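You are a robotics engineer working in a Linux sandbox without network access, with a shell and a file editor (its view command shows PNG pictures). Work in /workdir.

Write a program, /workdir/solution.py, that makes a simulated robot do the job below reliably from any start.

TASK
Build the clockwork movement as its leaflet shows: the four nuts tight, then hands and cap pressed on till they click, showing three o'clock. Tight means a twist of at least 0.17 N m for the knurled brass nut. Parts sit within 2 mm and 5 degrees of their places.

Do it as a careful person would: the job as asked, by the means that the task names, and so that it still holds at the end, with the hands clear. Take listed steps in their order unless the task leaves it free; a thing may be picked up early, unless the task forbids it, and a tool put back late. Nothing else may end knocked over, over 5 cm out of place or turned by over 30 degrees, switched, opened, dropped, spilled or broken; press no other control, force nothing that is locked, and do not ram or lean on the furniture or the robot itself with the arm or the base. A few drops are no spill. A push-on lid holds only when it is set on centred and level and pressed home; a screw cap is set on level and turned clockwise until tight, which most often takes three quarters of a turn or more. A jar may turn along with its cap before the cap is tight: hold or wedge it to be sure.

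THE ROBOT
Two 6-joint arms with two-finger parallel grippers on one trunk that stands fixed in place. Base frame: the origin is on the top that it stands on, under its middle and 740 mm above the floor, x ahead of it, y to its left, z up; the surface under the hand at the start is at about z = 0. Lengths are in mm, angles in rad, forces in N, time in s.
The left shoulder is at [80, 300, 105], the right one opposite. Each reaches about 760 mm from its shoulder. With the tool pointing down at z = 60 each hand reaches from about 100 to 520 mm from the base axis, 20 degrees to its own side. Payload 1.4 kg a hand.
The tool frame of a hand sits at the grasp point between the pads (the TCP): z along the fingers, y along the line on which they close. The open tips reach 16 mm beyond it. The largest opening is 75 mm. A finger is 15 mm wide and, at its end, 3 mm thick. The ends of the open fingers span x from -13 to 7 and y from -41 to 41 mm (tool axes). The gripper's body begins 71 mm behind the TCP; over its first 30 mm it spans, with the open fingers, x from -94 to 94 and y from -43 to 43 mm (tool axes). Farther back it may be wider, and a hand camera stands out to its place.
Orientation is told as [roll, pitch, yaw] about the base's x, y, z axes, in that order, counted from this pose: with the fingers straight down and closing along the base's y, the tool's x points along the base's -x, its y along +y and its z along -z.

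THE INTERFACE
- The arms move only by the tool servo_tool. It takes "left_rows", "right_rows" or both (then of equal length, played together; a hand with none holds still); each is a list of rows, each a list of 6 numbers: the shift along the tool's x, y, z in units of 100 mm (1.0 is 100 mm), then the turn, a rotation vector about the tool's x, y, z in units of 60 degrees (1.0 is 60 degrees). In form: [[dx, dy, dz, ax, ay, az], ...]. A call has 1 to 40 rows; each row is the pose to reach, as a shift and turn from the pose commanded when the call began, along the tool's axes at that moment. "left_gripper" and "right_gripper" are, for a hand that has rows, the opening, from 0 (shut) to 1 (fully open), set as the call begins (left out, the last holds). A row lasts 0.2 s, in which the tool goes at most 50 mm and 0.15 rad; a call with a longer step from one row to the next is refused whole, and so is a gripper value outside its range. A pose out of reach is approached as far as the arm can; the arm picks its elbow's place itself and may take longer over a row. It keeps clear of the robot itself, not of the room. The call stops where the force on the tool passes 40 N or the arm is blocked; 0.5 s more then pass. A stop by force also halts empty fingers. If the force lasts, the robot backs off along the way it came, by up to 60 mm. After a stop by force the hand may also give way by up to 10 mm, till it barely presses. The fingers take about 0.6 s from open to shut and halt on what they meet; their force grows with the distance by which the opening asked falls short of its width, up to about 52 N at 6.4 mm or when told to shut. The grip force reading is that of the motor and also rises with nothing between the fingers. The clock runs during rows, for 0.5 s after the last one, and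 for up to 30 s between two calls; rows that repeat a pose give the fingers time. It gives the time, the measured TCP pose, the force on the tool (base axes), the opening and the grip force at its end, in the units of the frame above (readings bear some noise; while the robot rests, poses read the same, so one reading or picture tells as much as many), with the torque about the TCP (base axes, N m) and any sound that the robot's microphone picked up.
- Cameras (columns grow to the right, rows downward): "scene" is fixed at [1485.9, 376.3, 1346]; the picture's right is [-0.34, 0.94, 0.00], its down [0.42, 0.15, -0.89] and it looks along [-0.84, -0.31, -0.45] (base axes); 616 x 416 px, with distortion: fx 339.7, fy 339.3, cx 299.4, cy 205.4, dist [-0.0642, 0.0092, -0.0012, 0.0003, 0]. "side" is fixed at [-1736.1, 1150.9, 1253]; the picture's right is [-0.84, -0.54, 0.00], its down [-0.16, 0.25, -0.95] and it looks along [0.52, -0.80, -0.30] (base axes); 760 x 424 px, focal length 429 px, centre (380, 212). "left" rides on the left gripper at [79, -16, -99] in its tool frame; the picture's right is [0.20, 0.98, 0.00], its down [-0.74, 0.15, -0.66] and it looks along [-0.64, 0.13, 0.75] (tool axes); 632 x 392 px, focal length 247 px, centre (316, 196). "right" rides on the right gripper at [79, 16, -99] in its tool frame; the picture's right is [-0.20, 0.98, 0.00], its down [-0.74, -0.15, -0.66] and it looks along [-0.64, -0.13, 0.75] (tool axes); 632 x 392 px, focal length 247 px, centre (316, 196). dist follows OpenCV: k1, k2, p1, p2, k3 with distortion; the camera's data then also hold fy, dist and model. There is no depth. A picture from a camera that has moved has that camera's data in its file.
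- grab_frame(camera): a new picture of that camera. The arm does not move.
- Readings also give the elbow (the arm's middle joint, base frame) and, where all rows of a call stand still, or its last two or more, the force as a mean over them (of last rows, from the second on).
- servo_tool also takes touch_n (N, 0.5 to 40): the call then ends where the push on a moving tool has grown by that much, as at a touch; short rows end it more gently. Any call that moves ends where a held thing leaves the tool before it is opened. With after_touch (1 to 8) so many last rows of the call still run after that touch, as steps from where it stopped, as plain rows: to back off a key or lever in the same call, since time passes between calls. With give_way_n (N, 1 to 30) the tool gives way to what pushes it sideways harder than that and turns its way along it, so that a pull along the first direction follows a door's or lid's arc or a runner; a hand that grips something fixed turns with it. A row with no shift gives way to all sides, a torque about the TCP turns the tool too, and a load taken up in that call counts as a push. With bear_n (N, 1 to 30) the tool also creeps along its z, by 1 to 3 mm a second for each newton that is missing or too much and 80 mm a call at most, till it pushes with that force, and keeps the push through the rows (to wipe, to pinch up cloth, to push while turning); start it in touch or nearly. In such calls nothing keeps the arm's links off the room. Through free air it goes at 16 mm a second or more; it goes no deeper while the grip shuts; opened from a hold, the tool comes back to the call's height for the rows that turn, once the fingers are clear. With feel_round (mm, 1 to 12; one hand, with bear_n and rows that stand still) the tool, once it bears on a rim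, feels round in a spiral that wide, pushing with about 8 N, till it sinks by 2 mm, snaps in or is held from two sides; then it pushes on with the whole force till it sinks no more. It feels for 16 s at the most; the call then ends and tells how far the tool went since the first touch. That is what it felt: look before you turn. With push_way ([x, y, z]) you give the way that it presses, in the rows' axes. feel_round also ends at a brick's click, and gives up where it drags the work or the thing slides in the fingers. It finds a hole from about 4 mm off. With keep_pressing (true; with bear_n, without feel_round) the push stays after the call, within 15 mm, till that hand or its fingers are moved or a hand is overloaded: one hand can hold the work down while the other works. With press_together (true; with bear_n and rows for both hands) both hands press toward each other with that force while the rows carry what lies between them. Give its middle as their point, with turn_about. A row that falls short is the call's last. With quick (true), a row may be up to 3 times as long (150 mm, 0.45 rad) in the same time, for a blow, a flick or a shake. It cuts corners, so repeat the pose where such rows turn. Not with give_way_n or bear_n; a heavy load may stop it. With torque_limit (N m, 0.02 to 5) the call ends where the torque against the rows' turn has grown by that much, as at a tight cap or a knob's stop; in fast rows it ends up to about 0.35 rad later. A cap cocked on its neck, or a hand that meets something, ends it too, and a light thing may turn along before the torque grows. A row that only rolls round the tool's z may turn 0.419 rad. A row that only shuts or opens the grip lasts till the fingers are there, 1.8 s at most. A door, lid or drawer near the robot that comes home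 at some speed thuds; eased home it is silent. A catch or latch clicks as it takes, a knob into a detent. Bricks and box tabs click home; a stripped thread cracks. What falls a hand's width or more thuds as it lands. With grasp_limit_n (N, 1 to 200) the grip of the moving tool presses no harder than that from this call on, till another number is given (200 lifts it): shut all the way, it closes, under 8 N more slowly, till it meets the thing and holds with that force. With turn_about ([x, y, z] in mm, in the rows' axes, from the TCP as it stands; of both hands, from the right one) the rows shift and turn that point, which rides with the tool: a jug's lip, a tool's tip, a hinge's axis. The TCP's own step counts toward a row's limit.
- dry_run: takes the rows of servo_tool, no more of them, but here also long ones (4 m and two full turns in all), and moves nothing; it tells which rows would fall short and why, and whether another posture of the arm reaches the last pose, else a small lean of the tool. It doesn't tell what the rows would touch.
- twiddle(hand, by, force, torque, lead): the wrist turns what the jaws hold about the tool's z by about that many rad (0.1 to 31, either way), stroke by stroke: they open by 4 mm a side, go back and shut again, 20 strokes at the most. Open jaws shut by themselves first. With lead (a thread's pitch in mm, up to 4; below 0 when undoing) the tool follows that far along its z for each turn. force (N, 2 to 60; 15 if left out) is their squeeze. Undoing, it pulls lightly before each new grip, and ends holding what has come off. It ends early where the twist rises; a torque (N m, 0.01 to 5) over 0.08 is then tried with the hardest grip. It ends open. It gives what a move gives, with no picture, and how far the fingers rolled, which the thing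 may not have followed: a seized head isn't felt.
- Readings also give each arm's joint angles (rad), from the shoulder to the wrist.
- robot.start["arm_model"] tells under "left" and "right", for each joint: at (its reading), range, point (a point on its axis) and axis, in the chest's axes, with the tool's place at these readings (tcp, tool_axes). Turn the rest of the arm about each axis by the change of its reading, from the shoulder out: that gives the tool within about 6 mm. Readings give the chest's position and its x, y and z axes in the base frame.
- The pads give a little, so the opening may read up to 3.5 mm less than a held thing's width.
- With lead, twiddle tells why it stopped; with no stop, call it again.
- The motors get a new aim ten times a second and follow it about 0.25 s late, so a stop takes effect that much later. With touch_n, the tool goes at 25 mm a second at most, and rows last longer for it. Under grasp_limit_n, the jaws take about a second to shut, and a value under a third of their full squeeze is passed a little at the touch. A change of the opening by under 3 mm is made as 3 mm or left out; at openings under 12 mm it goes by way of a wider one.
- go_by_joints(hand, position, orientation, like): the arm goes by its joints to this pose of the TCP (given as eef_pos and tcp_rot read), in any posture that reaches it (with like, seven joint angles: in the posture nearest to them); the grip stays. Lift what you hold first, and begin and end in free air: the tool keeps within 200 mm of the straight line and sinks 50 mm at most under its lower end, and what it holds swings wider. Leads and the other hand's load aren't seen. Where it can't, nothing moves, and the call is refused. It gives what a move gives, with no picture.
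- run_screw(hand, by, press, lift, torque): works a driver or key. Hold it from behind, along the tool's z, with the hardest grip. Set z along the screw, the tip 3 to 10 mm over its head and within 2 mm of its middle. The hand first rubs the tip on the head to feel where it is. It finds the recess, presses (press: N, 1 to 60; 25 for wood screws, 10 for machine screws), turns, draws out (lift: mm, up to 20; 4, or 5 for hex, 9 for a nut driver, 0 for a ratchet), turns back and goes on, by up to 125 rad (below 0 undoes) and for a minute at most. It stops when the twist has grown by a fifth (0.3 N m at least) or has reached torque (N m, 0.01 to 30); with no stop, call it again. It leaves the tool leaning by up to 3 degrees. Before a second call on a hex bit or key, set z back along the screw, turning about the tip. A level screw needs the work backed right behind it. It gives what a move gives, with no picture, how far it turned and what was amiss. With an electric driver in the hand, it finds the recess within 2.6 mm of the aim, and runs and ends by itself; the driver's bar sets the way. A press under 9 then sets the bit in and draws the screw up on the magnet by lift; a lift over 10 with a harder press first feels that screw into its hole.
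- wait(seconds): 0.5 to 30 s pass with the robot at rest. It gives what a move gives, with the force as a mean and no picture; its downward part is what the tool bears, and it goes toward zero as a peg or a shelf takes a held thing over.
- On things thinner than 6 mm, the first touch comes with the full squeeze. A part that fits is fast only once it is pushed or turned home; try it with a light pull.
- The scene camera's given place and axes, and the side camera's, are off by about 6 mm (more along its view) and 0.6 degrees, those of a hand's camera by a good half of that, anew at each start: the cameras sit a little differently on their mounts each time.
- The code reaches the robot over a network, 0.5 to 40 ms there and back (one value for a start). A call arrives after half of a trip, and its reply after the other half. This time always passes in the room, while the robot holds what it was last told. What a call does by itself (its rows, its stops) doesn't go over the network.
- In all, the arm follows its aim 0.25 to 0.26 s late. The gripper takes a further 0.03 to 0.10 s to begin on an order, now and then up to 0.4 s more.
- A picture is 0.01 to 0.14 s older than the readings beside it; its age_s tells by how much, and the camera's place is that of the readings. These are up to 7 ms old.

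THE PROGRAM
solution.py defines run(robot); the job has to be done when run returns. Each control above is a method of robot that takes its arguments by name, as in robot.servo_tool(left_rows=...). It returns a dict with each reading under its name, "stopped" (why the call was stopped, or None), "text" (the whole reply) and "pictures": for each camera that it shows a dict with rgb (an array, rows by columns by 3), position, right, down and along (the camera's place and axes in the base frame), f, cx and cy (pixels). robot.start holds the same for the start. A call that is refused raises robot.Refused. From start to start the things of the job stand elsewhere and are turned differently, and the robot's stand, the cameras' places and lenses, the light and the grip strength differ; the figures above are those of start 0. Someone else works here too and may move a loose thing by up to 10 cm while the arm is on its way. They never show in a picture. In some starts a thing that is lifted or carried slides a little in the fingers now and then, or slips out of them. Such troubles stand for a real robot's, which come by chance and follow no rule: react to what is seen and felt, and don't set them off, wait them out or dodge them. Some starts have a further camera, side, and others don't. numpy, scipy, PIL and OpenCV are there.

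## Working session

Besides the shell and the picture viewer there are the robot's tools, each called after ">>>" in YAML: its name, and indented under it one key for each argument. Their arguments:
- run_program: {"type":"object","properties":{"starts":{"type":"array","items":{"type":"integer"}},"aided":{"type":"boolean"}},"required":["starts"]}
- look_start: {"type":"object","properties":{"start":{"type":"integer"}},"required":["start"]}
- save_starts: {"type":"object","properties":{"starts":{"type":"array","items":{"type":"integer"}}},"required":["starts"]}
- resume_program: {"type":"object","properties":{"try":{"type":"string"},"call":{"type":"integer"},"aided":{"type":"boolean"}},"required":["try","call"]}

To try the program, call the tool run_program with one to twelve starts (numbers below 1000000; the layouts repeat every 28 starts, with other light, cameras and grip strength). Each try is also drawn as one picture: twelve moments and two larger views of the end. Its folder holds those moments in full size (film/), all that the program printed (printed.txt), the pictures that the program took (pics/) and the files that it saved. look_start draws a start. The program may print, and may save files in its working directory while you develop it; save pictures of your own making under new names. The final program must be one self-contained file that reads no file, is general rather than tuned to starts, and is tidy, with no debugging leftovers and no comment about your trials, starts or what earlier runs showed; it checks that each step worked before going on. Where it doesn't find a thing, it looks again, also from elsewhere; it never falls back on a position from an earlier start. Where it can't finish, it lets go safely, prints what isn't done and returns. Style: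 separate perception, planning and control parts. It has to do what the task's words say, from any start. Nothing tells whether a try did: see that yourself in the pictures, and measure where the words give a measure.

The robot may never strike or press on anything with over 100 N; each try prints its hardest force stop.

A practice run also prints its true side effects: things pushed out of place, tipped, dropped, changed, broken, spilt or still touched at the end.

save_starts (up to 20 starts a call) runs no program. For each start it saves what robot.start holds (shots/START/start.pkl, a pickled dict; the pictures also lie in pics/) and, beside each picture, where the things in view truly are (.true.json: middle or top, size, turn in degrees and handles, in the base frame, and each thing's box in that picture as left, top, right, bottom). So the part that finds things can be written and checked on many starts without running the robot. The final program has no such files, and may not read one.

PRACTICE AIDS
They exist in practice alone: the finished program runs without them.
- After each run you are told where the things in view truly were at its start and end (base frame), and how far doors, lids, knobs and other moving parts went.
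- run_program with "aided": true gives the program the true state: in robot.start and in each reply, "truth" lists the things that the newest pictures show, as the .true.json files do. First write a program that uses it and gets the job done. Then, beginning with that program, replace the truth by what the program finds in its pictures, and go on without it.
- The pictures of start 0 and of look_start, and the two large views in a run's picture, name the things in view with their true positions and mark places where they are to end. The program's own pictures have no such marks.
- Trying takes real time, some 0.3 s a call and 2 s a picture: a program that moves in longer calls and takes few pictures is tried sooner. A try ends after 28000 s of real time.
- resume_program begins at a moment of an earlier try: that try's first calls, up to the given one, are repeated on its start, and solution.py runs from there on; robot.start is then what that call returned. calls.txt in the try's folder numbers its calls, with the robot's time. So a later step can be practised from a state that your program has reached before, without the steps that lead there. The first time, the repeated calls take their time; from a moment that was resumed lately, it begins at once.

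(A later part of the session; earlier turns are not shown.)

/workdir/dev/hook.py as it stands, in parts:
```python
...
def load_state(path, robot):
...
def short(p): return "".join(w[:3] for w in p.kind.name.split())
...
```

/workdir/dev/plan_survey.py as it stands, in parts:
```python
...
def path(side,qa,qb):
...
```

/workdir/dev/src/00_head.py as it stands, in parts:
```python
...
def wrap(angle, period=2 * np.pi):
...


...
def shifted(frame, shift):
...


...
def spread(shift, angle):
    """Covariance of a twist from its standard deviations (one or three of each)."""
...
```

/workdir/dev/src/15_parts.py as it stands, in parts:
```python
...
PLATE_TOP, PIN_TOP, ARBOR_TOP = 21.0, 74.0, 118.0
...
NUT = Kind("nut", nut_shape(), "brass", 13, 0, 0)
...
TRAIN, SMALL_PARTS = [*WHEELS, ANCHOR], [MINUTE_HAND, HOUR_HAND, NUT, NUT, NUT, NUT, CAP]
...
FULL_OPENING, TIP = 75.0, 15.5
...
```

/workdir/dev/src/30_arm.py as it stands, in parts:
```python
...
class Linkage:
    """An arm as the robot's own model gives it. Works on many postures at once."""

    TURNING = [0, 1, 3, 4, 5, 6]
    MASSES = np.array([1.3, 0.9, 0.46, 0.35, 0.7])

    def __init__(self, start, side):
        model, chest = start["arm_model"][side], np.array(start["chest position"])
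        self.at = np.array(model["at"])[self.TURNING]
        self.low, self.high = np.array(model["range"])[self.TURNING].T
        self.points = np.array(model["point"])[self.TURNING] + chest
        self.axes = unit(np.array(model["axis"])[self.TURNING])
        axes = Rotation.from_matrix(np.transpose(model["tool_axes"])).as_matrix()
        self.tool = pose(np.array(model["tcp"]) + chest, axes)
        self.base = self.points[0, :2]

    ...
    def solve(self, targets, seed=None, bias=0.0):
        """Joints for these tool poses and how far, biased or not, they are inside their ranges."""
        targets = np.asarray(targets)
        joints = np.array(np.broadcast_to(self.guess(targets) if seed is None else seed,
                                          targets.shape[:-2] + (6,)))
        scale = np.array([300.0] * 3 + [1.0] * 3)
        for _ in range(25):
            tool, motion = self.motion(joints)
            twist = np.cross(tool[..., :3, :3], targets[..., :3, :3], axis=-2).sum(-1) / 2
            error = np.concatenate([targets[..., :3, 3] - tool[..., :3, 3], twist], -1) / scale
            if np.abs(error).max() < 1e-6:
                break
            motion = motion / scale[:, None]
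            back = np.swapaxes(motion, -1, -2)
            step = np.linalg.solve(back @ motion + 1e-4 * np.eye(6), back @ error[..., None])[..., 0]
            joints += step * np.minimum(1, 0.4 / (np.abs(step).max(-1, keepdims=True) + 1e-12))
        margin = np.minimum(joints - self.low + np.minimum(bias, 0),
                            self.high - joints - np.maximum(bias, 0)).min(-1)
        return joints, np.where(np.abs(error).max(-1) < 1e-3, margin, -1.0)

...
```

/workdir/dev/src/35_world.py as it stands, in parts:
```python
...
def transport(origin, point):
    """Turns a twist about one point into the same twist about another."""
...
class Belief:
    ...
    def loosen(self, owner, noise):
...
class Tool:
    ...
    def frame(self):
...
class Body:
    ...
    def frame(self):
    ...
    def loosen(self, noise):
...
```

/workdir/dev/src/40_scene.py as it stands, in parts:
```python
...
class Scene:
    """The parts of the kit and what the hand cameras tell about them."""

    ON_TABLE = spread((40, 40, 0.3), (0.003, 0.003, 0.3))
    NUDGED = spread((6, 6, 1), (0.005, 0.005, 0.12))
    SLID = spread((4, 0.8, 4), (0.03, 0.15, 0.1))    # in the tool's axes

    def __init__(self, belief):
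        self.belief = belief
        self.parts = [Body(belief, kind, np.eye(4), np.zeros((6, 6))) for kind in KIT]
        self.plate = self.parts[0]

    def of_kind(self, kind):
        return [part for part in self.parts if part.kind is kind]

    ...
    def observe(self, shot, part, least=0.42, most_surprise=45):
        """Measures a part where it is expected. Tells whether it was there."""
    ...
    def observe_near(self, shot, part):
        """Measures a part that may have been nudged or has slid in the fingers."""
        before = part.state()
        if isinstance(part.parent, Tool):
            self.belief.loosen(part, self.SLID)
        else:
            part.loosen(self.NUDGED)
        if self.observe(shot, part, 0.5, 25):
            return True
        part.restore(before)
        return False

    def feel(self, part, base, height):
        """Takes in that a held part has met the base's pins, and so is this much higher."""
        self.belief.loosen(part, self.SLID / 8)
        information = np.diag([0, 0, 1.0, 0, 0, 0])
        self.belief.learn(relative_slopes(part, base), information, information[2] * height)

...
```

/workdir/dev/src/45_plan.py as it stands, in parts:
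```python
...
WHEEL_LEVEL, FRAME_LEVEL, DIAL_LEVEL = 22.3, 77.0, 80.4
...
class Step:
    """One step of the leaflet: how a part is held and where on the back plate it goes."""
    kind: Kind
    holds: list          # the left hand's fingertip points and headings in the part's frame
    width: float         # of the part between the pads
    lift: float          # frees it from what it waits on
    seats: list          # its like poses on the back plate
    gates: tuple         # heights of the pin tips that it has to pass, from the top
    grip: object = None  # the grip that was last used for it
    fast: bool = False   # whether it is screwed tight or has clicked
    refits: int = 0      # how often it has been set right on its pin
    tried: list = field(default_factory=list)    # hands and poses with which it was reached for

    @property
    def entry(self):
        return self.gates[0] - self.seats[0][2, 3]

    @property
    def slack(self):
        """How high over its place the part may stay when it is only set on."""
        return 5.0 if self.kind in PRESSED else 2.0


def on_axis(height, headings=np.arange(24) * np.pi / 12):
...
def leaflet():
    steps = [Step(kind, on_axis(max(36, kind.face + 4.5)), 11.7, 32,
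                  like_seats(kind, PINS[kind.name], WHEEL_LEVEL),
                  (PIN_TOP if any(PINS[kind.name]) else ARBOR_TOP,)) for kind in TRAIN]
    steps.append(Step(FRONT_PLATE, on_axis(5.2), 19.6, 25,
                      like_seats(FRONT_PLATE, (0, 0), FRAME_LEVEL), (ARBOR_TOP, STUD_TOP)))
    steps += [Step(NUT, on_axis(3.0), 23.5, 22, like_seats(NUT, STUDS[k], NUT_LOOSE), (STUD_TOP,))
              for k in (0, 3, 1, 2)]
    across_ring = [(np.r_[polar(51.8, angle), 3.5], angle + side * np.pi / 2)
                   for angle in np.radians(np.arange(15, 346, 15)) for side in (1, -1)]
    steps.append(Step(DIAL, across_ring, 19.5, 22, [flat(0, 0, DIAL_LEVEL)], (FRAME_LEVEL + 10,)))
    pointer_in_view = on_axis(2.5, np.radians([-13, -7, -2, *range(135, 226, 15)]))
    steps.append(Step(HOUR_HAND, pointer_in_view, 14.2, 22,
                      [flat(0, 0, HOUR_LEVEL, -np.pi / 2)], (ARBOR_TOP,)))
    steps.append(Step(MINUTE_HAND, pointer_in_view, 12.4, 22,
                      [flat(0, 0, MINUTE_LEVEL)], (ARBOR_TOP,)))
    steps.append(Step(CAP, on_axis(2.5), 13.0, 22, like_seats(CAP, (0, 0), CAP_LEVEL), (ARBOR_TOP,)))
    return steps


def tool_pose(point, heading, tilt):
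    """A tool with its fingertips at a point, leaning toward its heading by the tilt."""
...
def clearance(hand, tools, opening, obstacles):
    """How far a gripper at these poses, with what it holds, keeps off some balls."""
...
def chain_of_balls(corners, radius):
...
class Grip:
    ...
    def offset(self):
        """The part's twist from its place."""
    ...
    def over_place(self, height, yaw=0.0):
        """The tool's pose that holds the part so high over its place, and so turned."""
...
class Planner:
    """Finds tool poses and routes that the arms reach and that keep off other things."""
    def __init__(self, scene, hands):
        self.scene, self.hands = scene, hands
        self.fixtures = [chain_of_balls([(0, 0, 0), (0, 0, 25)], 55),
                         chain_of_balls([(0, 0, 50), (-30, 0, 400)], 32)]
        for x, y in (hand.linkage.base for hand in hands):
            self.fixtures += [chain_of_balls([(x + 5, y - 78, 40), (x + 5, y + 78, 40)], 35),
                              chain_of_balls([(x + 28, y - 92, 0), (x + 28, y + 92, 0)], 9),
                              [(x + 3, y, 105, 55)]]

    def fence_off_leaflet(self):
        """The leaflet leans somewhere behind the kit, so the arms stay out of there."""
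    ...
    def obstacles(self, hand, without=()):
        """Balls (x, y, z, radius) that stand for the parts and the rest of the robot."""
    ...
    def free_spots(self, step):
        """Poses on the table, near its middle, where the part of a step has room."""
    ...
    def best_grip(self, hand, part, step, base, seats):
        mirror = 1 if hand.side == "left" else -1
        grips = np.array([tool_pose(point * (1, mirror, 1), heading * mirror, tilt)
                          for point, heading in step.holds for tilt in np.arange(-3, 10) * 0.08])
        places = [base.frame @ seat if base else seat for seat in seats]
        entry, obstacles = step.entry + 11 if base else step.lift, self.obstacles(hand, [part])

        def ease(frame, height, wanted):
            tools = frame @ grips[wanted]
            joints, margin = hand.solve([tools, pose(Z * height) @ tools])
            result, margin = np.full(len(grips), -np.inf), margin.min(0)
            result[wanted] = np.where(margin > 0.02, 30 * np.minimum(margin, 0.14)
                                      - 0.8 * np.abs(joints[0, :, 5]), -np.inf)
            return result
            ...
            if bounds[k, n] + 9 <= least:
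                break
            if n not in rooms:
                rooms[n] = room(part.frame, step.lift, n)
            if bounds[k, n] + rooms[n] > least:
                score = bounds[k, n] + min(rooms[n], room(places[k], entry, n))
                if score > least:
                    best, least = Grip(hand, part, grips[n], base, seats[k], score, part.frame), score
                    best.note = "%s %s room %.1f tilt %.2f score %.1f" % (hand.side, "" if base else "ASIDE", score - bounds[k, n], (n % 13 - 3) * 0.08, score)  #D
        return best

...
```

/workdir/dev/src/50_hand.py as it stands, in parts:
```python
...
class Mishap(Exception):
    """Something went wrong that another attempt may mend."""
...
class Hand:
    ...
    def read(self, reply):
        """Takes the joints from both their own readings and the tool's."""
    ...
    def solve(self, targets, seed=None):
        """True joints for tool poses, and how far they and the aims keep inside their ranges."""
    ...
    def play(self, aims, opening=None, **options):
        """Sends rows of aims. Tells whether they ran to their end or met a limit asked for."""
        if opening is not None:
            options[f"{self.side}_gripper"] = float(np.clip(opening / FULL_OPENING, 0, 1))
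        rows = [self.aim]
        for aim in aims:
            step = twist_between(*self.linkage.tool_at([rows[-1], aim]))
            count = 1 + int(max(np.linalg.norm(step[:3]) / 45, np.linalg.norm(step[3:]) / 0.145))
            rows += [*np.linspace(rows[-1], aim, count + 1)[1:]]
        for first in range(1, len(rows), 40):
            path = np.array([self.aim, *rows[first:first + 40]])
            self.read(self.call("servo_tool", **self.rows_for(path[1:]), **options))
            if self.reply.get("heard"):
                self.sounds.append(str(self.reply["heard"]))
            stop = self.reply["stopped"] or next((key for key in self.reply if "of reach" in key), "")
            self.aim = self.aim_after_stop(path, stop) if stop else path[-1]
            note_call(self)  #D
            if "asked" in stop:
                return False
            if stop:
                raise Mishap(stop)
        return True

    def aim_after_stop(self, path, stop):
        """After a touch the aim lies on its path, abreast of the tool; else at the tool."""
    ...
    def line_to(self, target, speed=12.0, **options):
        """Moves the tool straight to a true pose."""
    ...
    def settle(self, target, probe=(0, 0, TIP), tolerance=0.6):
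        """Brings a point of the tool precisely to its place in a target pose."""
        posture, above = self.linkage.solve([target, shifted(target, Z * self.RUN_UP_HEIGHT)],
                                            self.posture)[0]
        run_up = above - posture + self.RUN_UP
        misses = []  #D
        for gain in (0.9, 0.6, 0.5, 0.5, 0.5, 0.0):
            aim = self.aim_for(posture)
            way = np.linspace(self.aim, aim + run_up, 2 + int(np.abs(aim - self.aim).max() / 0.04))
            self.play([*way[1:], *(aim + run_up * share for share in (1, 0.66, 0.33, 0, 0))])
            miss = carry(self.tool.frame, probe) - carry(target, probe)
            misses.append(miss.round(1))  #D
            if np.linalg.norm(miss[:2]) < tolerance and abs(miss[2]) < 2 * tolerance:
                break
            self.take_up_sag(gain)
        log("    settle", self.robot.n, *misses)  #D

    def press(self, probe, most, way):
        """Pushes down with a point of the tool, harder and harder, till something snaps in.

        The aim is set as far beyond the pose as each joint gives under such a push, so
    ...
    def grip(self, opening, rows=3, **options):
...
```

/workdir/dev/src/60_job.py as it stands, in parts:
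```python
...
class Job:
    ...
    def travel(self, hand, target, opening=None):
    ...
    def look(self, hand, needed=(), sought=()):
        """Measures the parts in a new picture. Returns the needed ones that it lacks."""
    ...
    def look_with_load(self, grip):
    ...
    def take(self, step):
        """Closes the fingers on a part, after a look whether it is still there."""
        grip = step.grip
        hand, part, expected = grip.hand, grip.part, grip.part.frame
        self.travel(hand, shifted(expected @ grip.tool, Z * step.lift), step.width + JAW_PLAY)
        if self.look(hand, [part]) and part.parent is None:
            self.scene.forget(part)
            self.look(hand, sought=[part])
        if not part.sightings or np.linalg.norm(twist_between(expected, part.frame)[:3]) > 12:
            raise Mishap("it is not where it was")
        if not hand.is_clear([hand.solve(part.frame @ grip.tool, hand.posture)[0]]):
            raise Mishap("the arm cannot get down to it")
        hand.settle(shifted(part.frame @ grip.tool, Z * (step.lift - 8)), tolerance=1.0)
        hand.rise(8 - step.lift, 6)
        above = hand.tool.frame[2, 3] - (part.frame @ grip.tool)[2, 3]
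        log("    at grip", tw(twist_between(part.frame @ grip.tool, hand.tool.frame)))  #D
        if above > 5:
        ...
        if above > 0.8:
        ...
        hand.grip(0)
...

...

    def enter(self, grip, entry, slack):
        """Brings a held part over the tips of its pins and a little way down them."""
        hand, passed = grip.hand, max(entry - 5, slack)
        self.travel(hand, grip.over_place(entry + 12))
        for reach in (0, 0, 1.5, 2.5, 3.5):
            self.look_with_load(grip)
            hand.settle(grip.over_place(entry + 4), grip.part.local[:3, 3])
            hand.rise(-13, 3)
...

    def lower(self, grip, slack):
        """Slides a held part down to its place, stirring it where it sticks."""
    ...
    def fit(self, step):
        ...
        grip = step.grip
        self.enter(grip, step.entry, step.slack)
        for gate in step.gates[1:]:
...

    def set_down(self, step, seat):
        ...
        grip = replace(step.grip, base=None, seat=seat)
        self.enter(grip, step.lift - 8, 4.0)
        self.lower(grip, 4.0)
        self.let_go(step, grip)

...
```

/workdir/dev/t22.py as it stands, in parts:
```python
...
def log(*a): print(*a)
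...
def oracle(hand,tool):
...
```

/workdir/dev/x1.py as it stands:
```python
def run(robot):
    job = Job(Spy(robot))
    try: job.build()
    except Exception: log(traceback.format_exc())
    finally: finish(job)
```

```bash
cd /workdir/dev; cat t22.py; grep -n "^nut \|MISHAP\| dry" ../runs/030_start216*/log.txt | cut -c1-210 | sed 's/  */ /g' | head -60
```

```text
exec(open('/workdir/solution.py').read())
def log(*a): print(*a)
p={'colx': 60.0, 'colr': 38.0, 'colz': 65.0, 'shx': 59.0, 'shz': 108.0, 'shr': 60.0, 'barx': 62.0, 'barl': 73.0, 'barz': 36.0, 'barr': 37.0, 'mx': 22.0, 'mr': 21.0, 'mtopx': -160.0, 'fr': 54.0, 'fz': 20.0, 'fx': -4.0, 'b0': -93.0, 'b1': -18.0, 'by': 49.0, 'bz': -51.0, 'c1': 101.0, 'cy0': -26.0, 'cy1': -13.0, 'cz0': -129.0, 'cz1': -96.0, 'f0': -44.0, 'f1': 11.0, 'fy': 36.0, 'fz1': -15.0}
def boxd(p,lo,hi):
    d=np.maximum(lo-p,p-hi); return np.linalg.norm(np.maximum(d,0),axis=-1)+np.minimum(d.max(-1),0)
def line(a,b,r,n): return np.c_[np.linspace(a,b,n),np.full(n,r)]
def oracle(hand,tool):
    tool=hand.linkage.tool_at(hand.aim_for(hand.solve(tool)[0]))
    M=np.diag([1,1 if hand.side=='left' else -1,1,1.0]); O=[]
    for y in (300,-300): O+=[[(p['shx'],y,p['shz'],p['shr'])],line((p['barx'],y-p['barl'],p['barz']),(p['barx'],y+p['barl'],p['barz']),p['barr'],13)]
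    O+=[line((p['mx'],0,50),(p['mtopx'],0,400),p['mr'],18),line((p['fx'],0,0),(p['fx'],0,p['fz']),p['fr'],2)]
    O=np.concatenate(O); q=carry(inverse(M@tool@M),O[:,:3])
    B=[((p['b0'],-p['by'],-200),(p['b1'],p['by'],p['bz'])),((20,p['cy0'],p['cz0']),(p['c1'],p['cy1'],p['cz1'])),((-64,-45,-71),(14,45,-52)),((p['f0'],-p['fy'],-55),(p['f1'],p['fy'],p['fz1']))]
    return min((boxd(q,np.array(lo),np.array(hi))-O[:,3]).min() for lo,hi in B)
for n in sys.argv[1:]:
    job=load_state('/workdir/runs/028_start%s/ck_s5.pkl'%n,None); P=Planner(job.scene,job.hands); P.fence_off_leaflet(); steps=leaflet(); out=[]
    for st in steps[6:]:
        parts=[q for q in job.scene.of_kind(st.kind) if q.parent is None and q.sightings]
        g=P.choose_grip(st,parts); w=g.note.split(); T=g.part.frame@g.tool
        out.append('%s%s %s%s r%s t%s s%s o%d'%(st.kind.name[:2],g.part.frame[:2,3].round().astype(int).tolist(),w[0][0],'*'*(g.base is None),w[-5],w[-3],w[-1],min(oracle(g.hand,T),oracle(g.hand,shifted(T,Z*22)))))
        g.part.reset(job.plate,st.seats[0],np.zeros((6,6)))
    print(n,' | '.join(o for o in out if int(o.split('o')[-1])<25 or o[:2] in('ho','mi') or float(o.split(' s')[-1].split()[0])<10),flush=True)
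136:nut left room 9.0 tilt 0.08 score 16.0 [113. -41. -0.]
176:nut left room 7.6 tilt 0.24 score 13.2 [ 152. -172. 0.]
218:nut right room 8.5 tilt 0.40 score 12.0 [ 258. -250. -0.]
258:nut left room 3.5 tilt 0.72 score 4.4 [ 123. -233. 0.]
261: dry e other arm; short by 11.0 mm and 0.0 rad; no clear posture reaches the last pose from here; it does with the tool turned by [-0.122, 0.227, 0.0] rad about the base axes)
262:MISHAP 384 nut the arm cannot get down to it
264:MISHAP2 386 left hand out of reach, approached as far as the arm can
265:nut right room -5.0 tilt -0.24 score -1.4 [ 123. -233. 0.]
266: dry t hand would fall short: row 10, 11, 12, 13 (row 10: the arm would meet the robot's body; short by 4.0 mm and 0.017 rad; another posture of the arm reaches the last pose)
267: dry right hand would fall short: row 12, 13, 14 (row 12: the arm would meet the robot's body; short by 11.0 mm and 0.0 rad; another posture of the arm reaches the last pose)
268: dry t hand would fall short: row 10, 11, 12, 13 (row 10: the arm would meet the robot's body; short by 5.0 mm and 0.017 rad; another posture of the arm reaches the last pose)
269: dry t hand would fall short: row 11, 12, 13, 14 (row 11: the arm would meet the robot's body; short by 3.0 mm and 0.017 rad; another posture of the arm reaches the last pose)
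270: dry right hand would fall short: row 12, 13, 14 (row 12: the arm would meet the robot's body; short by 10.0 mm and 0.0 rad; another posture of the arm reaches the last pose)
271: dry t hand would fall short: row 12, 13, 14, 15 (row 12: the arm would meet the robot's body; short by 4.0 mm and 0.017 rad; another posture of the arm reaches the last pose)
272: dry t hand would fall short: row 12, 13, 14, 15 (row 12: the arm would meet the robot's body; short by 4.0 mm and 0.017 rad; another posture of the arm reaches the last pose)
273: dry t hand would fall short: row 13, 14, 15, 16 (row 13: the arm would meet the robot's body; short by 4.0 mm and 0.017 rad; another posture of the arm reaches the last pose)
274:MISHAP 396 nut the arm cannot get there
276:nut left room 3.7 tilt 0.72 score -5.4 [ 123. -233. 0.]
279:MISHAP 401 nut left hand out of reach, approached as far as the arm can
281:nut right room -5.4 tilt -0.24 score -11.8 [ 122. -232. 0.]
282: dry t hand would fall short: row 10, 11, 12, 13 (row 10: the arm would meet the robot's body; short by 4.0 mm and 0.017 rad; another posture of the arm reaches the last pose)
283: dry right hand would fall short: row 12, 13, 14 (row 12: the arm would meet the robot's body; short by 11.0 mm and 0.0 rad; another posture of the arm reaches the last pose)
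284: dry right hand would fall short: row 10, 12, 13 (row 10: the arm would meet the robot's body; short by 5.0 mm and 0.017 rad; another posture of the arm reaches the last pose)
285: dry t hand would fall short: row 11, 12, 13, 14 (row 11: the arm would meet the robot's body; short by 3.0 mm and 0.017 rad; another posture of the arm reaches the last pose)
286: dry right hand would fall short: row 12, 13, 14 (row 12: the arm would meet the robot's body; short by 10.0 mm and 0.0 rad; another posture of the arm reaches the last pose)
287: dry t hand would fall short: row 12, 13, 14, 15 (row 12: the arm would meet the robot's body; short by 4.0 mm and 0.017 rad; another posture of the arm reaches the last pose)
288: dry t hand would fall short: row 12, 13, 14, 15 (row 12: the arm would meet the robot's body; short by 4.0 mm and 0.017 rad; another posture of the arm reaches the last pose)
289: dry t hand would fall short: row 13, 14, 15, 16 (row 13: the arm would meet the robot's body; short by 4.0 mm and 0.017 rad; another posture of the arm reaches the last pose)
290:MISHAP 413 nut the arm cannot get there
292:nut left room 3.7 tilt 0.72 score -15.4 [ 122. -232. 0.]
295: dry ot's body; short by 14.0 mm and 0.017 rad; no clear posture reaches the last pose from here; it does with the tool turned by [-0.122, 0.227, 0.0] rad about the base axes)
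296:MISHAP 417 nut the arm cannot get down to it
298:MISHAP2 419 left hand out of reach, approached as far as the arm can
299:nut left room -16.6 tilt 0.72 score -18.0 [ 122. -232. 0.]
300: dry ft hand would fall short: row 1, 2, 3, 16, 17 (row 1: the arm would meet the robot's body; short by 12.0 mm and 0.0 rad; no clear posture reaches the last pose from here)
301: dry nd would fall short: row 1, 2, 3, 4, 13, 14 (row 1: the arm would meet the robot's body; short by 25.0 mm and 0.017 rad; no clear posture reaches the last pose from here)
302: dry ft hand would fall short: row 1, 2, 3, 17, 18 (row 1: the arm would meet the robot's body; short by 12.0 mm and 0.0 rad; no clear posture reaches the last pose from here)
303: dry nd would fall short: row 1, 2, 3, 4, 15, 16 (row 1: the arm would meet the robot's body; short by 25.0 mm and 0.017 rad; no clear posture reaches the last pose from here)
304: dry nd would fall short: row 1, 2, 3, 4, 14, 15 (row 1: the arm would meet the robot's body; short by 25.0 mm and 0.017 rad; no clear posture reaches the last pose from here)
305: dry , 5, 6, 7, 8, 9, 10, 11, 12, 13, 14, 15, 16 (row 1: the arm would meet the robot's body; short by 25.0 mm and 0.017 rad; no clear posture reaches the last pose from here)
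306: dry hand would fall short: row 1, 2, 3, 15, 16 (row 1: the arm would meet the robot's body; short by 30.0 mm and 0.035 rad; no clear posture reaches the last pose from here)
307: dry d would fall short: row 1, 2, 3, 15, 16, 17 (row 1: the arm would meet the robot's body; short by 30.0 mm and 0.035 rad; no clear posture reaches the last pose from here)
308:MISHAP 427 nut the arm cannot get there
310:MISHAP2 429 left hand out of reach, approached as far as the arm can
311:nut right room -6.2 tilt -0.24 score -22.6 [ 122. -232. 0.]
312: dry ot's body; short by 4.0 mm and 0.017 rad; no clear posture reaches the last pose from here; it does with the tool turned by [-0.244, 0.017, 0.07] rad about the base axes)
313: dry bot's body; short by 12.0 mm and 0.0 rad; no clear posture reaches the last pose from here; it does with the tool turned by [-0.244, 0.017, 0.07] rad about the base axes)
314: dry ot's body; short by 5.0 mm and 0.017 rad; no clear posture reaches the last pose from here; it does with the tool turned by [-0.244, 0.017, 0.07] rad about the base axes)
315: dry ot's body; short by 3.0 mm and 0.017 rad; no clear posture reaches the last pose from here; it does with the tool turned by [-0.244, 0.017, 0.07] rad about the base axes)
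316: dry bot's body; short by 10.0 mm and 0.0 rad; no clear posture reaches the last pose from here; it does with the tool turned by [-0.244, 0.017, 0.07] rad about the base axes)
317: dry ot's body; short by 5.0 mm and 0.017 rad; no clear posture reaches the last pose from here; it does with the tool turned by [-0.244, 0.017, 0.07] rad about the base axes)
318: dry ot's body; short by 4.0 mm and 0.017 rad; no clear posture reaches the last pose from here; it does with the tool turned by [-0.244, 0.017, 0.07] rad about the base axes)
319: dry ot's body; short by 4.0 mm and 0.017 rad; no clear posture reaches the last pose from here; it does with the tool turned by [-0.244, 0.017, 0.07] rad about the base axes)
320:MISHAP 439 nut the arm cannot get there
322:nut left room -15.9 tilt 0.72 score -23.1 [ 122. -232. 0.]
323: dry left hand would fall short: row 19, 20 (row 19: the arm would meet the robot's body; short by 9.0 mm and 0.017 rad; no clear posture reaches the last pose from here)
324: dry left hand would fall short: row 29, 30 (row 29: the arm would meet the robot's body; short by 12.0 mm and 0.052 rad; no clear posture reaches the last pose from here)
325: dry left hand would fall short: row 19, 20 (row 19: the arm would meet the robot's body; short by 7.0 mm and 0.017 rad; no clear posture reaches the last pose from here)
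326: dry left hand would fall short: row 19, 20 (row 19: the arm would meet the robot's body; short by 7.0 mm and 0.017 rad; no clear posture reaches the last pose from here)
327: dry left hand would fall short: row 28, 29 (row 28: the arm would meet the robot's body; short by 12.0 mm and 0.035 rad; no clear posture reaches the last pose from here)
```

```bash
cd /workdir/runs/030_start216*; ls film | head -20; grep -n "^nut \|MISHAP" log.txt | cut -c1-80 | sed -n 20,70p | grep "nut [lr]" | tr '\n' ';'; grep -n "^nut " ../028_start2{07,10}*/log.txt ../030*/log.txt | grep " 1[0-4][0-9]\. *-[12][0-9][0-9]" | grep -v start216| cut -c1-110 | head -20; python3 -c "
import cv2,glob,numpy as np
a=cv2.imread(sorted(glob.glob('o38*.jpg'))[0]); print(sorted(glob.glob('o38*.jpg')))
cv2.imwrite('/tmp/a.jpg',a)"
```

```text
00_0s.png
01_42s.png
02_86s.png
03_121s.png
04_175s.png
05_245s.png
06_388s.png
07_542s.png
08_714s.png
09_836s.png
10_984s.png
11_1125s.png
322:nut left  room -15.9 tilt 0.72 score -23.1 [ 122. -232.    0.];333:nut left  room 3.7 tilt 0.72 score -27.7 [ 122. -232.    0.];336:MISHAP 452 nut left hand out of reach, approached as far as the arm can;339:nut right  room -6.6 tilt -0.24 score -33.0 [ 122. -232.    0.];350:nut left  room -16.8 tilt 0.72 score -33.9 [ 122. -232.    0.];361:nut left  room -15.6 tilt 0.72 score -38.7 [ 122. -232.    0.];372:nut left  room 3.6 tilt 0.72 score -40.0 [ 122. -232.    0.];375:MISHAP 485 nut left hand out of reach, approached as far as the arm can;378:nut right  room -6.9 tilt -0.24 score -43.3 [ 122. -232.    0.];389:nut left  room -17.0 tilt 0.72 score -49.7 [ 122. -232.    0.];400:nut left  room 3.6 tilt 0.72 score -51.0 [ 122. -232.    0.];406:nut right  room -47.8 tilt 0.08 score -53.1 [ 122. -232.    0.];417:nut left  room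 -14.9 tilt 0.72 score -55.0 [ 122. -232.    0.];428:nut right  room -53.3 tilt 0.32 score -55.2 [ 122. -232.    0.];439:nut right  room -7.6 tilt -0.24 score -56.9 [ 122. -232.    0.];450:nut left  room 3.5 tilt 0.72 score -62.3 [ 122. -232.    0.];457:nut right  room -47.2 tilt 0.08 score -65.5 [ 122. -232.    0.];468:nut left  room -14.5 tilt 0.72 score -65.8 [ 122. -232.    0.];479:nut right  room -53.4 tilt 0.32 score -67.3 [ 122. -232.    0.];490:nut left  room -43.4 tilt 0.72 score -68.0 [ 122. -232.    0.];501:nut right  room -8.2 tilt -0.24 score -70.4 [ 122. -232.    0.];512:nut left  room 3.5 tilt 0.72 score -74.6 [ 122. -232.    0.];518:nut right  room -67.8 tilt 0.08 score -75.0 [ 122. -232.    0.];529:nut left  room -17.5 tilt 0.72 score -77.3 [ 122. -232.    0.];540:nut right  room -60.4 tilt 0.32 score -77.3 [ 122. -232.    0.];../028_start210/log.txt:143:nut left  room 9.0 tilt 0.00 score 16.5 [ 119. -152.   -0.]
../028_start210/log.txt:263:nut left  room 5.7 tilt 0.72 score 6.4 [ 124. -235.    1.]
../028_start210/log.txt:274:nut left  room 3.8 tilt 0.72 score 5.0 [ 124. -235.    1.]
../028_start210/log.txt:285:nut right  room -0.1 tilt -0.24 score 4.6 [ 124. -235.    1.]
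../030_start215/log.txt:255:nut left  room 8.6 tilt 0.24 score 14.2 [ 106. -160.    0.]
../030_start215/log.txt:295:nut left  room -5.9 tilt 0.72 score -4.8 [ 136. -259.    0.]
../030_start215/log.txt:301:nut right  room -9.0 tilt -0.24 score -4.3 [ 136. -258.    0.]
../030_start218/log.txt:269:nut right  room 9.0 tilt 0.00 score 14.5 [ 131. -202.    0.]
../030_start224/log.txt:276:nut right  room 8.0 tilt -0.24 score 11.0 [ 111. -200.    0.]
../030_start225/log.txt:135:nut left  room 9.0 tilt 0.00 score 17.1 [ 119. -106.    0.]
../030_start226/log.txt:135:nut left  room 9.0 tilt 0.00 score 16.5 [ 109. -128.   -0.]
['o380.jpg', 'o383.jpg']
```

View /tmp/a.jpg

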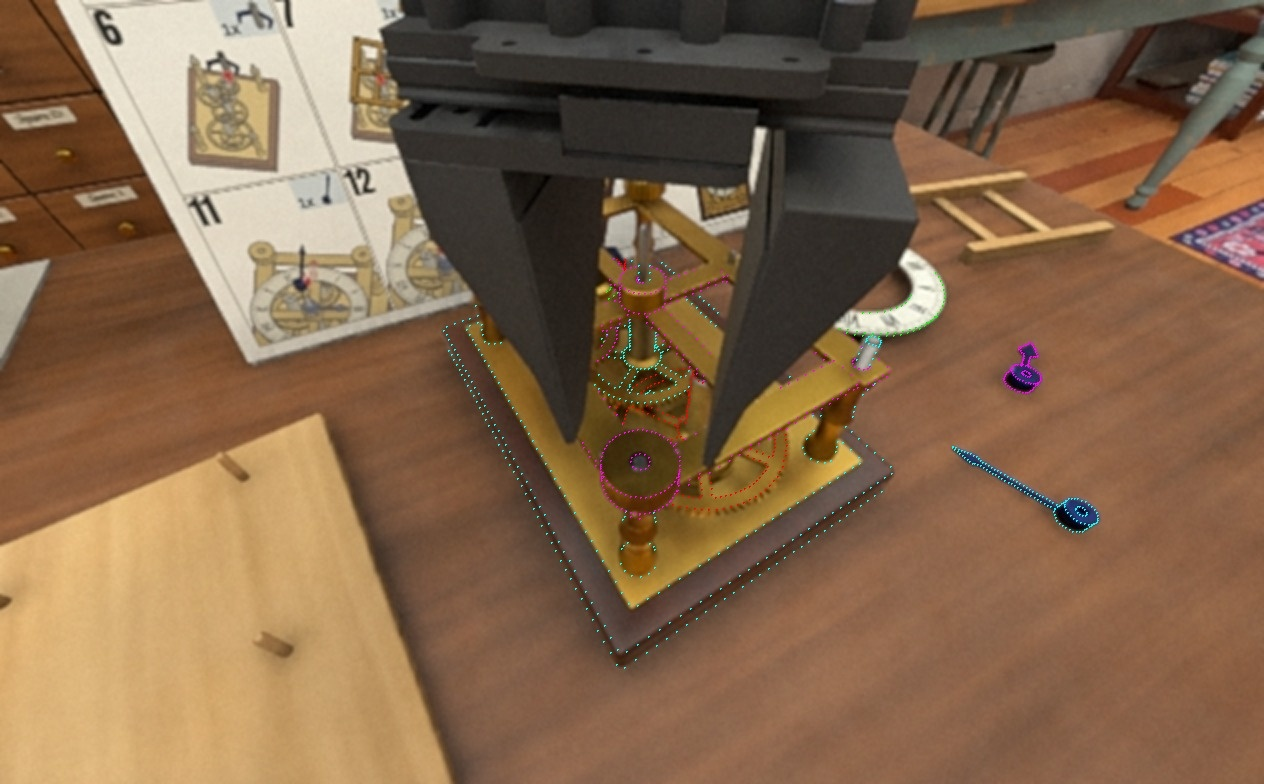

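```bash
cd /workdir/dev; cat > t26.py <<'E'
src=open('t22.py').read().split('for n in sys.argv')[0]; exec(src)
for run in ('030_start216','030_start215','028_start210','028_start207'):
    job=load_state(glob.glob('/workdir/runs/%s*/ck_s8.pkl'%run)[0],None); P=Planner(job.scene,job.hands); P.fence_off_leaflet(); st=leaflet()[9]
    part=[q for q in job.scene.of_kind(NUT) if q.parent is None][0]
    print(run,[(short(q),q.frame[:2,3].round().tolist()) for q in job.scene.known if q.parent is None], job.hands[1].linkage.base)
    for h in job.hands:
        ob=P.obstacles(h,[part]); res=[]
        for hd in np.arange(24)*np.pi/12:
            for t in np.arange(-8,11)*0.08:
                T=tool_pose(part.frame[:3,3]+3*Z,hd,t); j,m=h.solve([T,shifted(T,22*Z)])
                if m.min()>0.02:
                    g=clearance(h,[T,shifted(T,22*Z)],38.5,ob).min()
                    if g>-6: res.append((round(min(oracle(h,T),oracle(h,shifted(T,22*Z)))),round(g),round(np.degrees(wrap(hd))),round(t,2),round(m.min(),2)))
        res.sort(reverse=True); print('  ',h.side,len(res),[tuple(float(x) for x in r) for r in res[:8]])
E
python3 t26.py
```

```text
030_start216 [('bacpla', [343.0, 106.0]), ('dia', [383.0, -82.0]), ('minhan', [192.0, -54.0]), ('houhan', [264.0, -111.0]), ('nut', [123.0, -233.0]), ('cap', [87.0, 55.0])] [  59.9 -300. ]
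   left 14 [(20.0, 0.0, 30.0, -0.64, 0.31), (10.0, 5.0, -150.0, 0.8, 0.42), (2.0, 4.0, -150.0, 0.72, 0.35), (2.0, -4.0, -135.0, 0.8, 0.85), (-2.0, -5.0, -135.0, 0.72, 0.74), (-4.0, -1.0, -120.0, 0.8, 1.01), (-5.0, -5.0, -135.0, 0.64, 0.63), (-6.0, -2.0, -120.0, 0.72, 1.0)]
   right 15 [(23.0, 8.0, 0.0, -0.64, 0.25), (22.0, 6.0, 15.0, -0.64, 0.23), (21.0, 8.0, 0.0, -0.56, 0.27), (19.0, -4.0, 15.0, -0.56, 0.26), (17.0, 8.0, 0.0, -0.48, 0.29), (15.0, 2.0, -15.0, -0.64, 0.27), (15.0, 0.0, 30.0, -0.64, 0.22), (12.0, 8.0, 0.0, -0.4, 0.31)]
030_start215 [('bacpla', [321.0, 61.0]), ('dia', [436.0, -127.0]), ('minhan', [214.0, -93.0]), ('houhan', [324.0, -136.0]), ('nut', [136.0, -259.0]), ('cap', [220.0, -52.0])] [  59.9 -300. ]
   left 6 [(30.0, 3.0, 30.0, -0.64, 0.2), (9.0, 8.0, -135.0, 0.8, 0.74), (0.0, 2.0, -135.0, 0.72, 0.61), (-1.0, 3.0, -120.0, 0.8, 0.99), (-10.0, -3.0, -135.0, 0.64, 0.47), (-11.0, -3.0, -120.0, 0.72, 0.91)]
   right 21 [(34.0, 5.0, 0.0, -0.64, 0.25), (29.0, 10.0, 15.0, -0.64, 0.24), (29.0, 0.0, -15.0, -0.64, 0.27), (27.0, 0.0, -15.0, -0.56, 0.29), (26.0, -5.0, 0.0, -0.56, 0.28), (24.0, 8.0, 30.0, -0.64, 0.24), (22.0, 0.0, -15.0, -0.48, 0.31), (19.0, 4.0, -30.0, -0.64, 0.29)]
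028_start210 [('bacpla', [294.0, 119.0]), ('dia', [384.0, -60.0]), ('minhan', [233.0, -38.0]), ('houhan', [273.0, -88.0]), ('nut', [124.0, -235.0]), ('cap', [186.0, -70.0])] [  59.8 -299.9]
   left 14 [(8.0, 0.0, 30.0, -0.64, 0.29), (1.0, 6.0, -150.0, 0.8, 0.41), (-3.0, -2.0, -135.0, 0.8, 0.84), (-6.0, -2.0, -135.0, 0.72, 0.73), (-8.0, 5.0, -150.0, 0.72, 0.34), (-9.0, -2.0, -120.0, 0.8, 1.01), (-11.0, -2.0, -120.0, 0.72, 0.99), (-13.0, -3.0, -135.0, 0.64, 0.62)]
   right 20 [(23.0, 6.0, 0.0, -0.64, 0.23), (22.0, 7.0, 15.0, -0.64, 0.21), (21.0, 6.0, 0.0, -0.56, 0.26), (19.0, 6.0, 0.0, -0.48, 0.28), (19.0, -3.0, 15.0, -0.56, 0.24), (15.0, 6.0, 0.0, -0.4, 0.3), (15.0, 0.0, 30.0, -0.64, 0.2), (14.0, 3.0, -15.0, -0.64, 0.25)]
028_start207 [('bacpla', [325.0, 105.0]), ('dia', [381.0, -74.0]), ('minhan', [189.0, -64.0]), ('houhan', [225.0, -111.0]), ('nut', [171.0, -265.0]), ('cap', [115.0, 53.0])] [  60. -300.]
   left 24 [(42.0, 12.0, 45.0, -0.64, 0.05), (41.0, 4.0, 45.0, -0.56, 0.05), (34.0, -1.0, 45.0, -0.48, 0.05), (22.0, 0.0, -135.0, 0.8, 0.57), (12.0, 8.0, -135.0, 0.72, 0.42), (9.0, 3.0, -120.0, 0.8, 0.95), (1.0, 6.0, -120.0, 0.72, 0.8), (0.0, -5.0, -105.0, 0.8, 1.15)]
   right 135 [(56.0, 12.0, 0.0, -0.64, 0.2), (52.0, 12.0, -15.0, -0.64, 0.22), (51.0, 12.0, 15.0, -0.64, 0.19), (50.0, 7.0, -15.0, -0.56, 0.26), (47.0, 12.0, 30.0, -0.64, 0.2), (45.0, 12.0, 0.0, -0.56, 0.24), (44.0, 12.0, -30.0, -0.64, 0.25), (44.0, 3.0, -15.0, -0.48, 0.29)]
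```

```bash
cd /workdir/dev; cp -r src src_old4; python3 - <<'E'
import re
def sub(f,a,b):
    s=open('src/'+f).read(); assert s.count(a)==1,(f,a,s.count(a)); open('src/'+f,'w').write(s.replace(a,b))
# arm: elbow
sub('30_arm.py','''    MASSES = np.array([1.3, 0.9, 0.46, 0.35, 0.7])
''','''    MASSES = np.array([1.3, 0.9, 0.46, 0.35, 0.7])
    STRAIGHT_ELBOW = 0.42    # near it, the elbow's travel adds little reach and counts less
    WORTH = np.array([1, 1, 1 / 3, 1, 1, 1])
''')
sub('30_arm.py','''[self.TURNING].T
''','''[self.TURNING].T
        self.low[2] = max(self.low[2], self.STRAIGHT_ELBOW)
''')
sub('30_arm.py','''np.minimum(joints - self.low + np.minimum(bias, 0),''','''np.minimum((joints - self.low + np.minimum(bias, 0)) * self.WORTH,''')
# hand
sub('50_hand.py','''        for aim in aims:
            step =''','''        for aim in np.clip(aims, self.linkage.low + 0.004, self.linkage.high - 0.004):
            step =''')
sub('50_hand.py','''            stop = self.reply["stopped"] or next((key for key in self.reply if "of reach" in key), "")
            self.aim = self.aim_after_stop(path, stop) if stop else path[-1]
''','''            stop = self.reply["stopped"]
            self.aim = self.aim_after_stop(path, stop) if stop else path[-1]
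            stop = stop or next((key for key in self.reply if "of reach" in key), "")
''')
sub('50_hand.py','''        posture, above = self.linkage.solve([target, shifted(target, Z * self.RUN_UP_HEIGHT)],
                                            self.posture)[0]
        run_up = above - posture + self.RUN_UP
''','''        (posture, above), margins = self.linkage.solve(
            [target, shifted(target, Z * self.RUN_UP_HEIGHT)], self.posture)
        if margins[0] < -0.01 or margins[1] < -0.1:
            raise Mishap("the arm cannot get there")
        run_up, lead = above - posture + self.RUN_UP, self.lead.copy()
''')
sub('50_hand.py','''        log("    settle", self.robot.n, *misses)  #D
''','''        log("    settle", self.robot.n, *misses)  #D
        if np.linalg.norm(miss) > 7:
            self.lead = lead
            raise Mishap("something holds the tool back")
''')
# scene
sub('40_scene.py','''    SLID = spread((4, 0.8, 4), (0.03, 0.15, 0.1))    # in the tool's axes
''','''    SLID = spread((1.2, 0.8, 3.5), (0.05, 0.15, 0.1))    # about the pads, in the tool's axes
''')
sub('40_scene.py','''            self.belief.loosen(part, self.SLID)
        else:
            part.loosen(self.NUDGED)
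        if self.observe(shot, part, 0.5, 25):''','''            self.allow_for_slide(part)
        else:
            part.loosen(self.NUDGED)
        if self.observe(shot, part, 0.5, 18 if isinstance(part.parent, Tool) else 25):''')
sub('40_scene.py','''        self.belief.loosen(part, self.SLID / 8)
''','''        self.allow_for_slide(part, 0.15)
''')
sub('40_scene.py','''    def feel(self''','''    def allow_for_slide(self, part, share=1.0):
        lever = transport(Z * (TIP - 5), part.local[:3, 3])
        self.belief.loosen(part, share * lever @ self.SLID @ lever.T)

    def feel(self''')
# plan
sub('45_plan.py','''    @property
    def slack(self):''','''    @property
    def approach(self):
        """How high over its place the part arrives; a wheel's rim is then above the arbor."""
        rim_clear = ARBOR_TOP + 11 - self.kind.face - WHEEL_LEVEL if self.kind in TRAIN else 0
        return max(self.entry + 12, rim_clear)

    @property
    def slack(self):''')
sub('45_plan.py','''on_axis(2.5, np.radians([-13, -7, -2, *range(135, 226, 15)]))''','''on_axis(3.2, np.radians(np.arange(68, 293, 14)))''')
sub('45_plan.py','''chain_of_balls([(x + 5, y - 78, 40), (x + 5, y + 78, 40)], 35),''','''chain_of_balls([(x + 2, y - 75, 37), (x + 2, y + 75, 37)], 39),''')
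sub('45_plan.py','''[(x + 3, y, 105, 55)]''','''[(x, y, 108, 62)]''')
sub('45_plan.py','''np.arange(-3, 10) * 0.08''','''np.arange(-7, 10) * 0.08''')
sub('45_plan.py','''(n % 13 - 3) * 0.08, score)''','''(n % 17 - 7) * 0.08, score) + " hd %.0f" % np.degrees(step.holds[n // 17][1])''')
sub('45_plan.py','''step.entry + 11 if base else step.lift''','''step.approach if base else step.lift''')
# job
sub('60_job.py','''    def enter(self, grip, entry, slack):
        """Brings a held part over the tips of its pins and a little way down them."""
        hand, passed = grip.hand, max(entry - 5, slack)
        self.travel(hand, grip.over_place(entry + 12))
        for reach in (0, 0, 1.5, 2.5, 3.5):
            self.look_with_load(grip)
''','''    def enter(self, grip, approach, entry, slack):
        """Brings a held part over the tips of its pins and a little way down them."""
        hand, passed = grip.hand, max(entry - 5, slack)
        self.travel(hand, grip.over_place(approach))
        if approach > entry + 15:
            self.look_with_load(grip)
            hand.settle(grip.over_place(approach - 4), grip.part.local[:3, 3], 2.0)
            hand.line_to(grip.over_place(entry + 12), 6)
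        for reach in (0, 0, 1.5, 2.5, 3.5):
            self.look_with_load(grip)
''')
sub('60_job.py','''self.enter(grip, step.entry, step.slack)''','''self.enter(grip, step.approach, step.entry, step.slack)''')
sub('60_job.py','''        self.enter(grip, step.lift - 8, 4.0)
        self.lower(grip, 4.0)
''','''        slack = 4.0 if step.kind.rest else step.lift
        self.enter(grip, step.lift + 4, step.lift - 8, slack)
        self.lower(grip, slack)
''')
sub('60_job.py','''        self.look(hand, [part])
        step.fast = hand.clicked or step.grip.offset()[2] < 0.8
''','''        lacking = self.look(hand, [part])
        step.fast = hand.clicked or not lacking and -3 < step.grip.offset()[2] < 0.8
''')
E
./mk.sh hook.py x1.py; sed -n '/def choose_grip/,/return aside/p' src/45_plan.py >/dev/null; cat t4.py; python3 t22.py 207 210 205 2>&1 | cut -c1-600
```

```text
from use import *
import time
NAMES={'back plate':'clock back plate','front plate':'clock front plate','dial':'clock dial','anchor':'blue steel anchor','nut':'knurled brass nut'}
st0=pickle.load(open('../shots/4/start.pkl','rb'))
class R: start=st0
def put(hand,q): hand.tool.joints=hand.tool.as_read(np.array(q,float)); hand.tool.loads=hand.linkage.loads(hand.tool.joints); hand.aim=hand.tool.joints.copy()
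def world(n):
    job=Job(R); S=job.scene; T=truth(n); used=[]
    for p in S.parts:
        c=[t for t in T if t['name'].endswith(NAMES.get(p.kind.name,p.kind.name)) and not any(t is u for u in used)]
        if not c: continue
        t=c[0]; used.append(t); yaw=np.radians(t['yaw']+90*(p.kind is not HOUR_HAND))
        off={'anchor':11,'dial':-4.3,'hour hand':-17.2,'minute hand':-25.9}.get(p.kind.name,0)
        p.reset(None,flat(*t['centre'][:2],p.kind.rest,yaw)@flat(off,0,0),np.zeros((6,6))); p.sightings=1
    for h in job.hands: put(h,PARK)
    lf=[t for t in T if 'leaflet' in t['name']]; lf=lf[0]['centre'] if lf else ((624,45) if S.plate.frame[1,3]<80 else (574,95))
    L=np.concatenate([chain_of_balls([(lf[0]-96+13,y,0),(lf[0]-96+13+130,y,265)],8) for y in lf[1]+np.arange(-202,203,12)])
    pins=[t['centre'] for t in T if t['name']=='wick pin'] or [(411,487)]
    W=np.concatenate([np.c_[np.linspace((*c[:2],0),(*c[:2],119),25),np.full(25,8)] for c in pins])
    return job,L,W
if __name__=='__main__':
  for n in map(int,sys.argv[1:]):
    job,L,W=world(n); S=job.scene; P=job.planner; bp=S.plate; P.fence_off_leaflet(); out=[]; t0=time.time(); gl=gw=50; spare=9
    def move(h,target,opening):
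        global gl,gw,spare
        q=h.solve(target)[0] if np.ndim(target)==2 else target
        r=next(P.routes(h,q,opening)); spare=min(spare,P.spare); tools=h.linkage.tool_at(between([h.posture,*r],0.03))
        gl=min(gl,clearance(h,tools,opening,L).min() if 0 else gapto(h,tools,opening,L)); gw=min(gw,gapto(h,tools,opening,W)); put(h,q)
    def gapto(h,tools,opening,B): return clearance(h,pose(Z*500)@tools,opening,B+(0,0,500,0)).min()
    last=None
    for st in job.steps:
        parts=[p for p in S.of_kind(st.kind) if p.sightings and p.parent is None]
        if not parts: continue
        g=P.choose_grip(st,parts)
        if not g: out.append(st.kind.name+' NONE'); continue
        h=g.hand
        if last and last is not h: move(last,PARK,30)
        last=h; o=st.width+15
        move(h,shifted(g.part.frame@g.tool,Z*st.lift),o); gw=min(gw,gapto(h,[g.part.frame@g.tool],o,W))
        g.part.reset(h.tool,inverse(g.tool),np.zeros((6,6))); h.held=g.part
        move(h,g.over_place(st.entry+11),st.width); h.held=None
        g.part.reset(g.base,g.seat,np.zeros((6,6)))
        w=g.note.split(); out.append('%s:%s%s %s/%s'%(st.kind.name[:2],w[0][0],'*'*(g.base is None),w[-5],w[-3]))
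    print(n,'leaf %.0f wick %.0f spare %.0f'%(gl,gw,spare),'|'.join(out),'%.0fs'%(time.time()-t0),flush=True)
207 nu[76, -110] l r0.16 t14.2 s225 o23 | nu[93, -20] l r0.00 t14.5 s15 o22 | ho[225, -112] l r0.08 t9.8 s68 o83 | mi[189, -65] l r0.08 t11.6 s292 o97
210 nu[119, -152] l r0.00 t16.0 s15 o17 | nu[123, -234] r r-0.32 t-3.0 s0 o15 | ho[273, -88] l r0.08 t10.8 s68 o141 | mi[233, -38] l r0.00 t9.6 s250 o118
205 nu[121, -217] r r-0.48 t10.4 s0 o30 | ho[224, -125] l r0.16 t9.1 s68 o76 | mi[139, 73] l r0.16 t10.6 s292 o57
```

```bash
cd /workdir/dev; cat > t26.py <<'E'
src=open('t22.py').read().split('for n in sys.argv')[0]; exec(src)
for run in ('030_start216','030_start215','028_start210','028_start207','030_start224'):
    job=load_state(glob.glob('/workdir/runs/%s*/ck_s8.pkl'%run)[0],None); P=Planner(job.scene,job.hands); P.fence_off_leaflet(); st=leaflet()[9]
    for h in job.hands: h.linkage.low[2]=0.42
    part=[q for q in job.scene.of_kind(NUT) if q.parent is None][0]
    print(run,part.frame[:2,3].round())
    for h in job.hands:
        for base,seats in ((job.plate,st.seats),(None,P.free_spots(st))):
            t=time.time(); g=P.best_grip(h,part,st,base,seats)
            if g: T=g.part.frame@g.tool; print('    ',g.note,'oracle %.0f'%min(oracle(g.hand,T),oracle(g.hand,shifted(T,Z*22))),'gap',clearance(h,[T],38.5,P.obstacles(h,[part])).round(),'%.1fs'%(time.time()-t))
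E
python3 t26.py
```

```text
030_start216 [ 123. -233.]
     left  room -15.9 tilt 0.72 score -15.4 hd 210 oracle 3 gap [4.] 0.2s
     left ASIDE room -15.9 tilt 0.72 score -15.5 hd 210 oracle 3 gap [4.] 0.2s
     right  room -10.3 tilt -0.32 score -7.2 hd 0 oracle 8 gap [-0.] 0.6s
     right ASIDE room -10.3 tilt -0.32 score -5.1 hd 0 oracle 8 gap [-0.] 0.4s
030_start215 [ 136. -259.]
     left  room -30.8 tilt 0.72 score -29.8 hd 225 oracle 0 gap [1.] 0.1s
     left ASIDE room -30.8 tilt 0.72 score -30.0 hd 225 oracle 0 gap [1.] 0.1s
     right  room -22.9 tilt -0.56 score -21.1 hd 30 oracle 14 gap [8.] 0.6s
     right ASIDE room -22.9 tilt -0.56 score -20.8 hd 30 oracle 14 gap [8.] 0.5s
028_start210 [ 124. -235.]
     left  room -17.3 tilt 0.72 score -17.9 hd 210 oracle -8 gap [4.] 0.2s
     left ASIDE room -17.3 tilt 0.72 score -18.0 hd 210 oracle -8 gap [4.] 0.2s
     right  room -11.3 tilt -0.32 score -7.3 hd 0 oracle 10 gap [-1.] 0.5s
     right ASIDE room -11.3 tilt -0.32 score -6.1 hd 0 oracle 10 gap [-1.] 0.4s
028_start207 [ 171. -265.]
     left  room 6.3 tilt 0.56 score 9.4 hd 285 oracle -3 gap [8.] 0.1s
     left ASIDE room 7.1 tilt 0.56 score 10.4 hd 285 oracle -3 gap [8.] 0.1s
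     right  room 8.3 tilt 0.24 score 13.1 hd 75 oracle 3 gap [8.] 0.4s
     right ASIDE room 9.0 tilt -0.32 score 13.6 hd 30 oracle 27 gap [12.] 0.4s
030_start224 [ 111. -200.]
     left  room 7.1 tilt 0.72 score 7.7 hd 225 oracle 3 gap [8.] 0.2s
     left ASIDE room 6.8 tilt 0.72 score 7.8 hd 225 oracle 3 gap [8.] 0.4s
     right  room 7.6 tilt -0.24 score 10.5 hd 345 oracle 10 gap [8.] 0.5s
     right ASIDE room 7.6 tilt -0.24 score 13.0 hd 345 oracle 10 gap [8.] 0.4s
```

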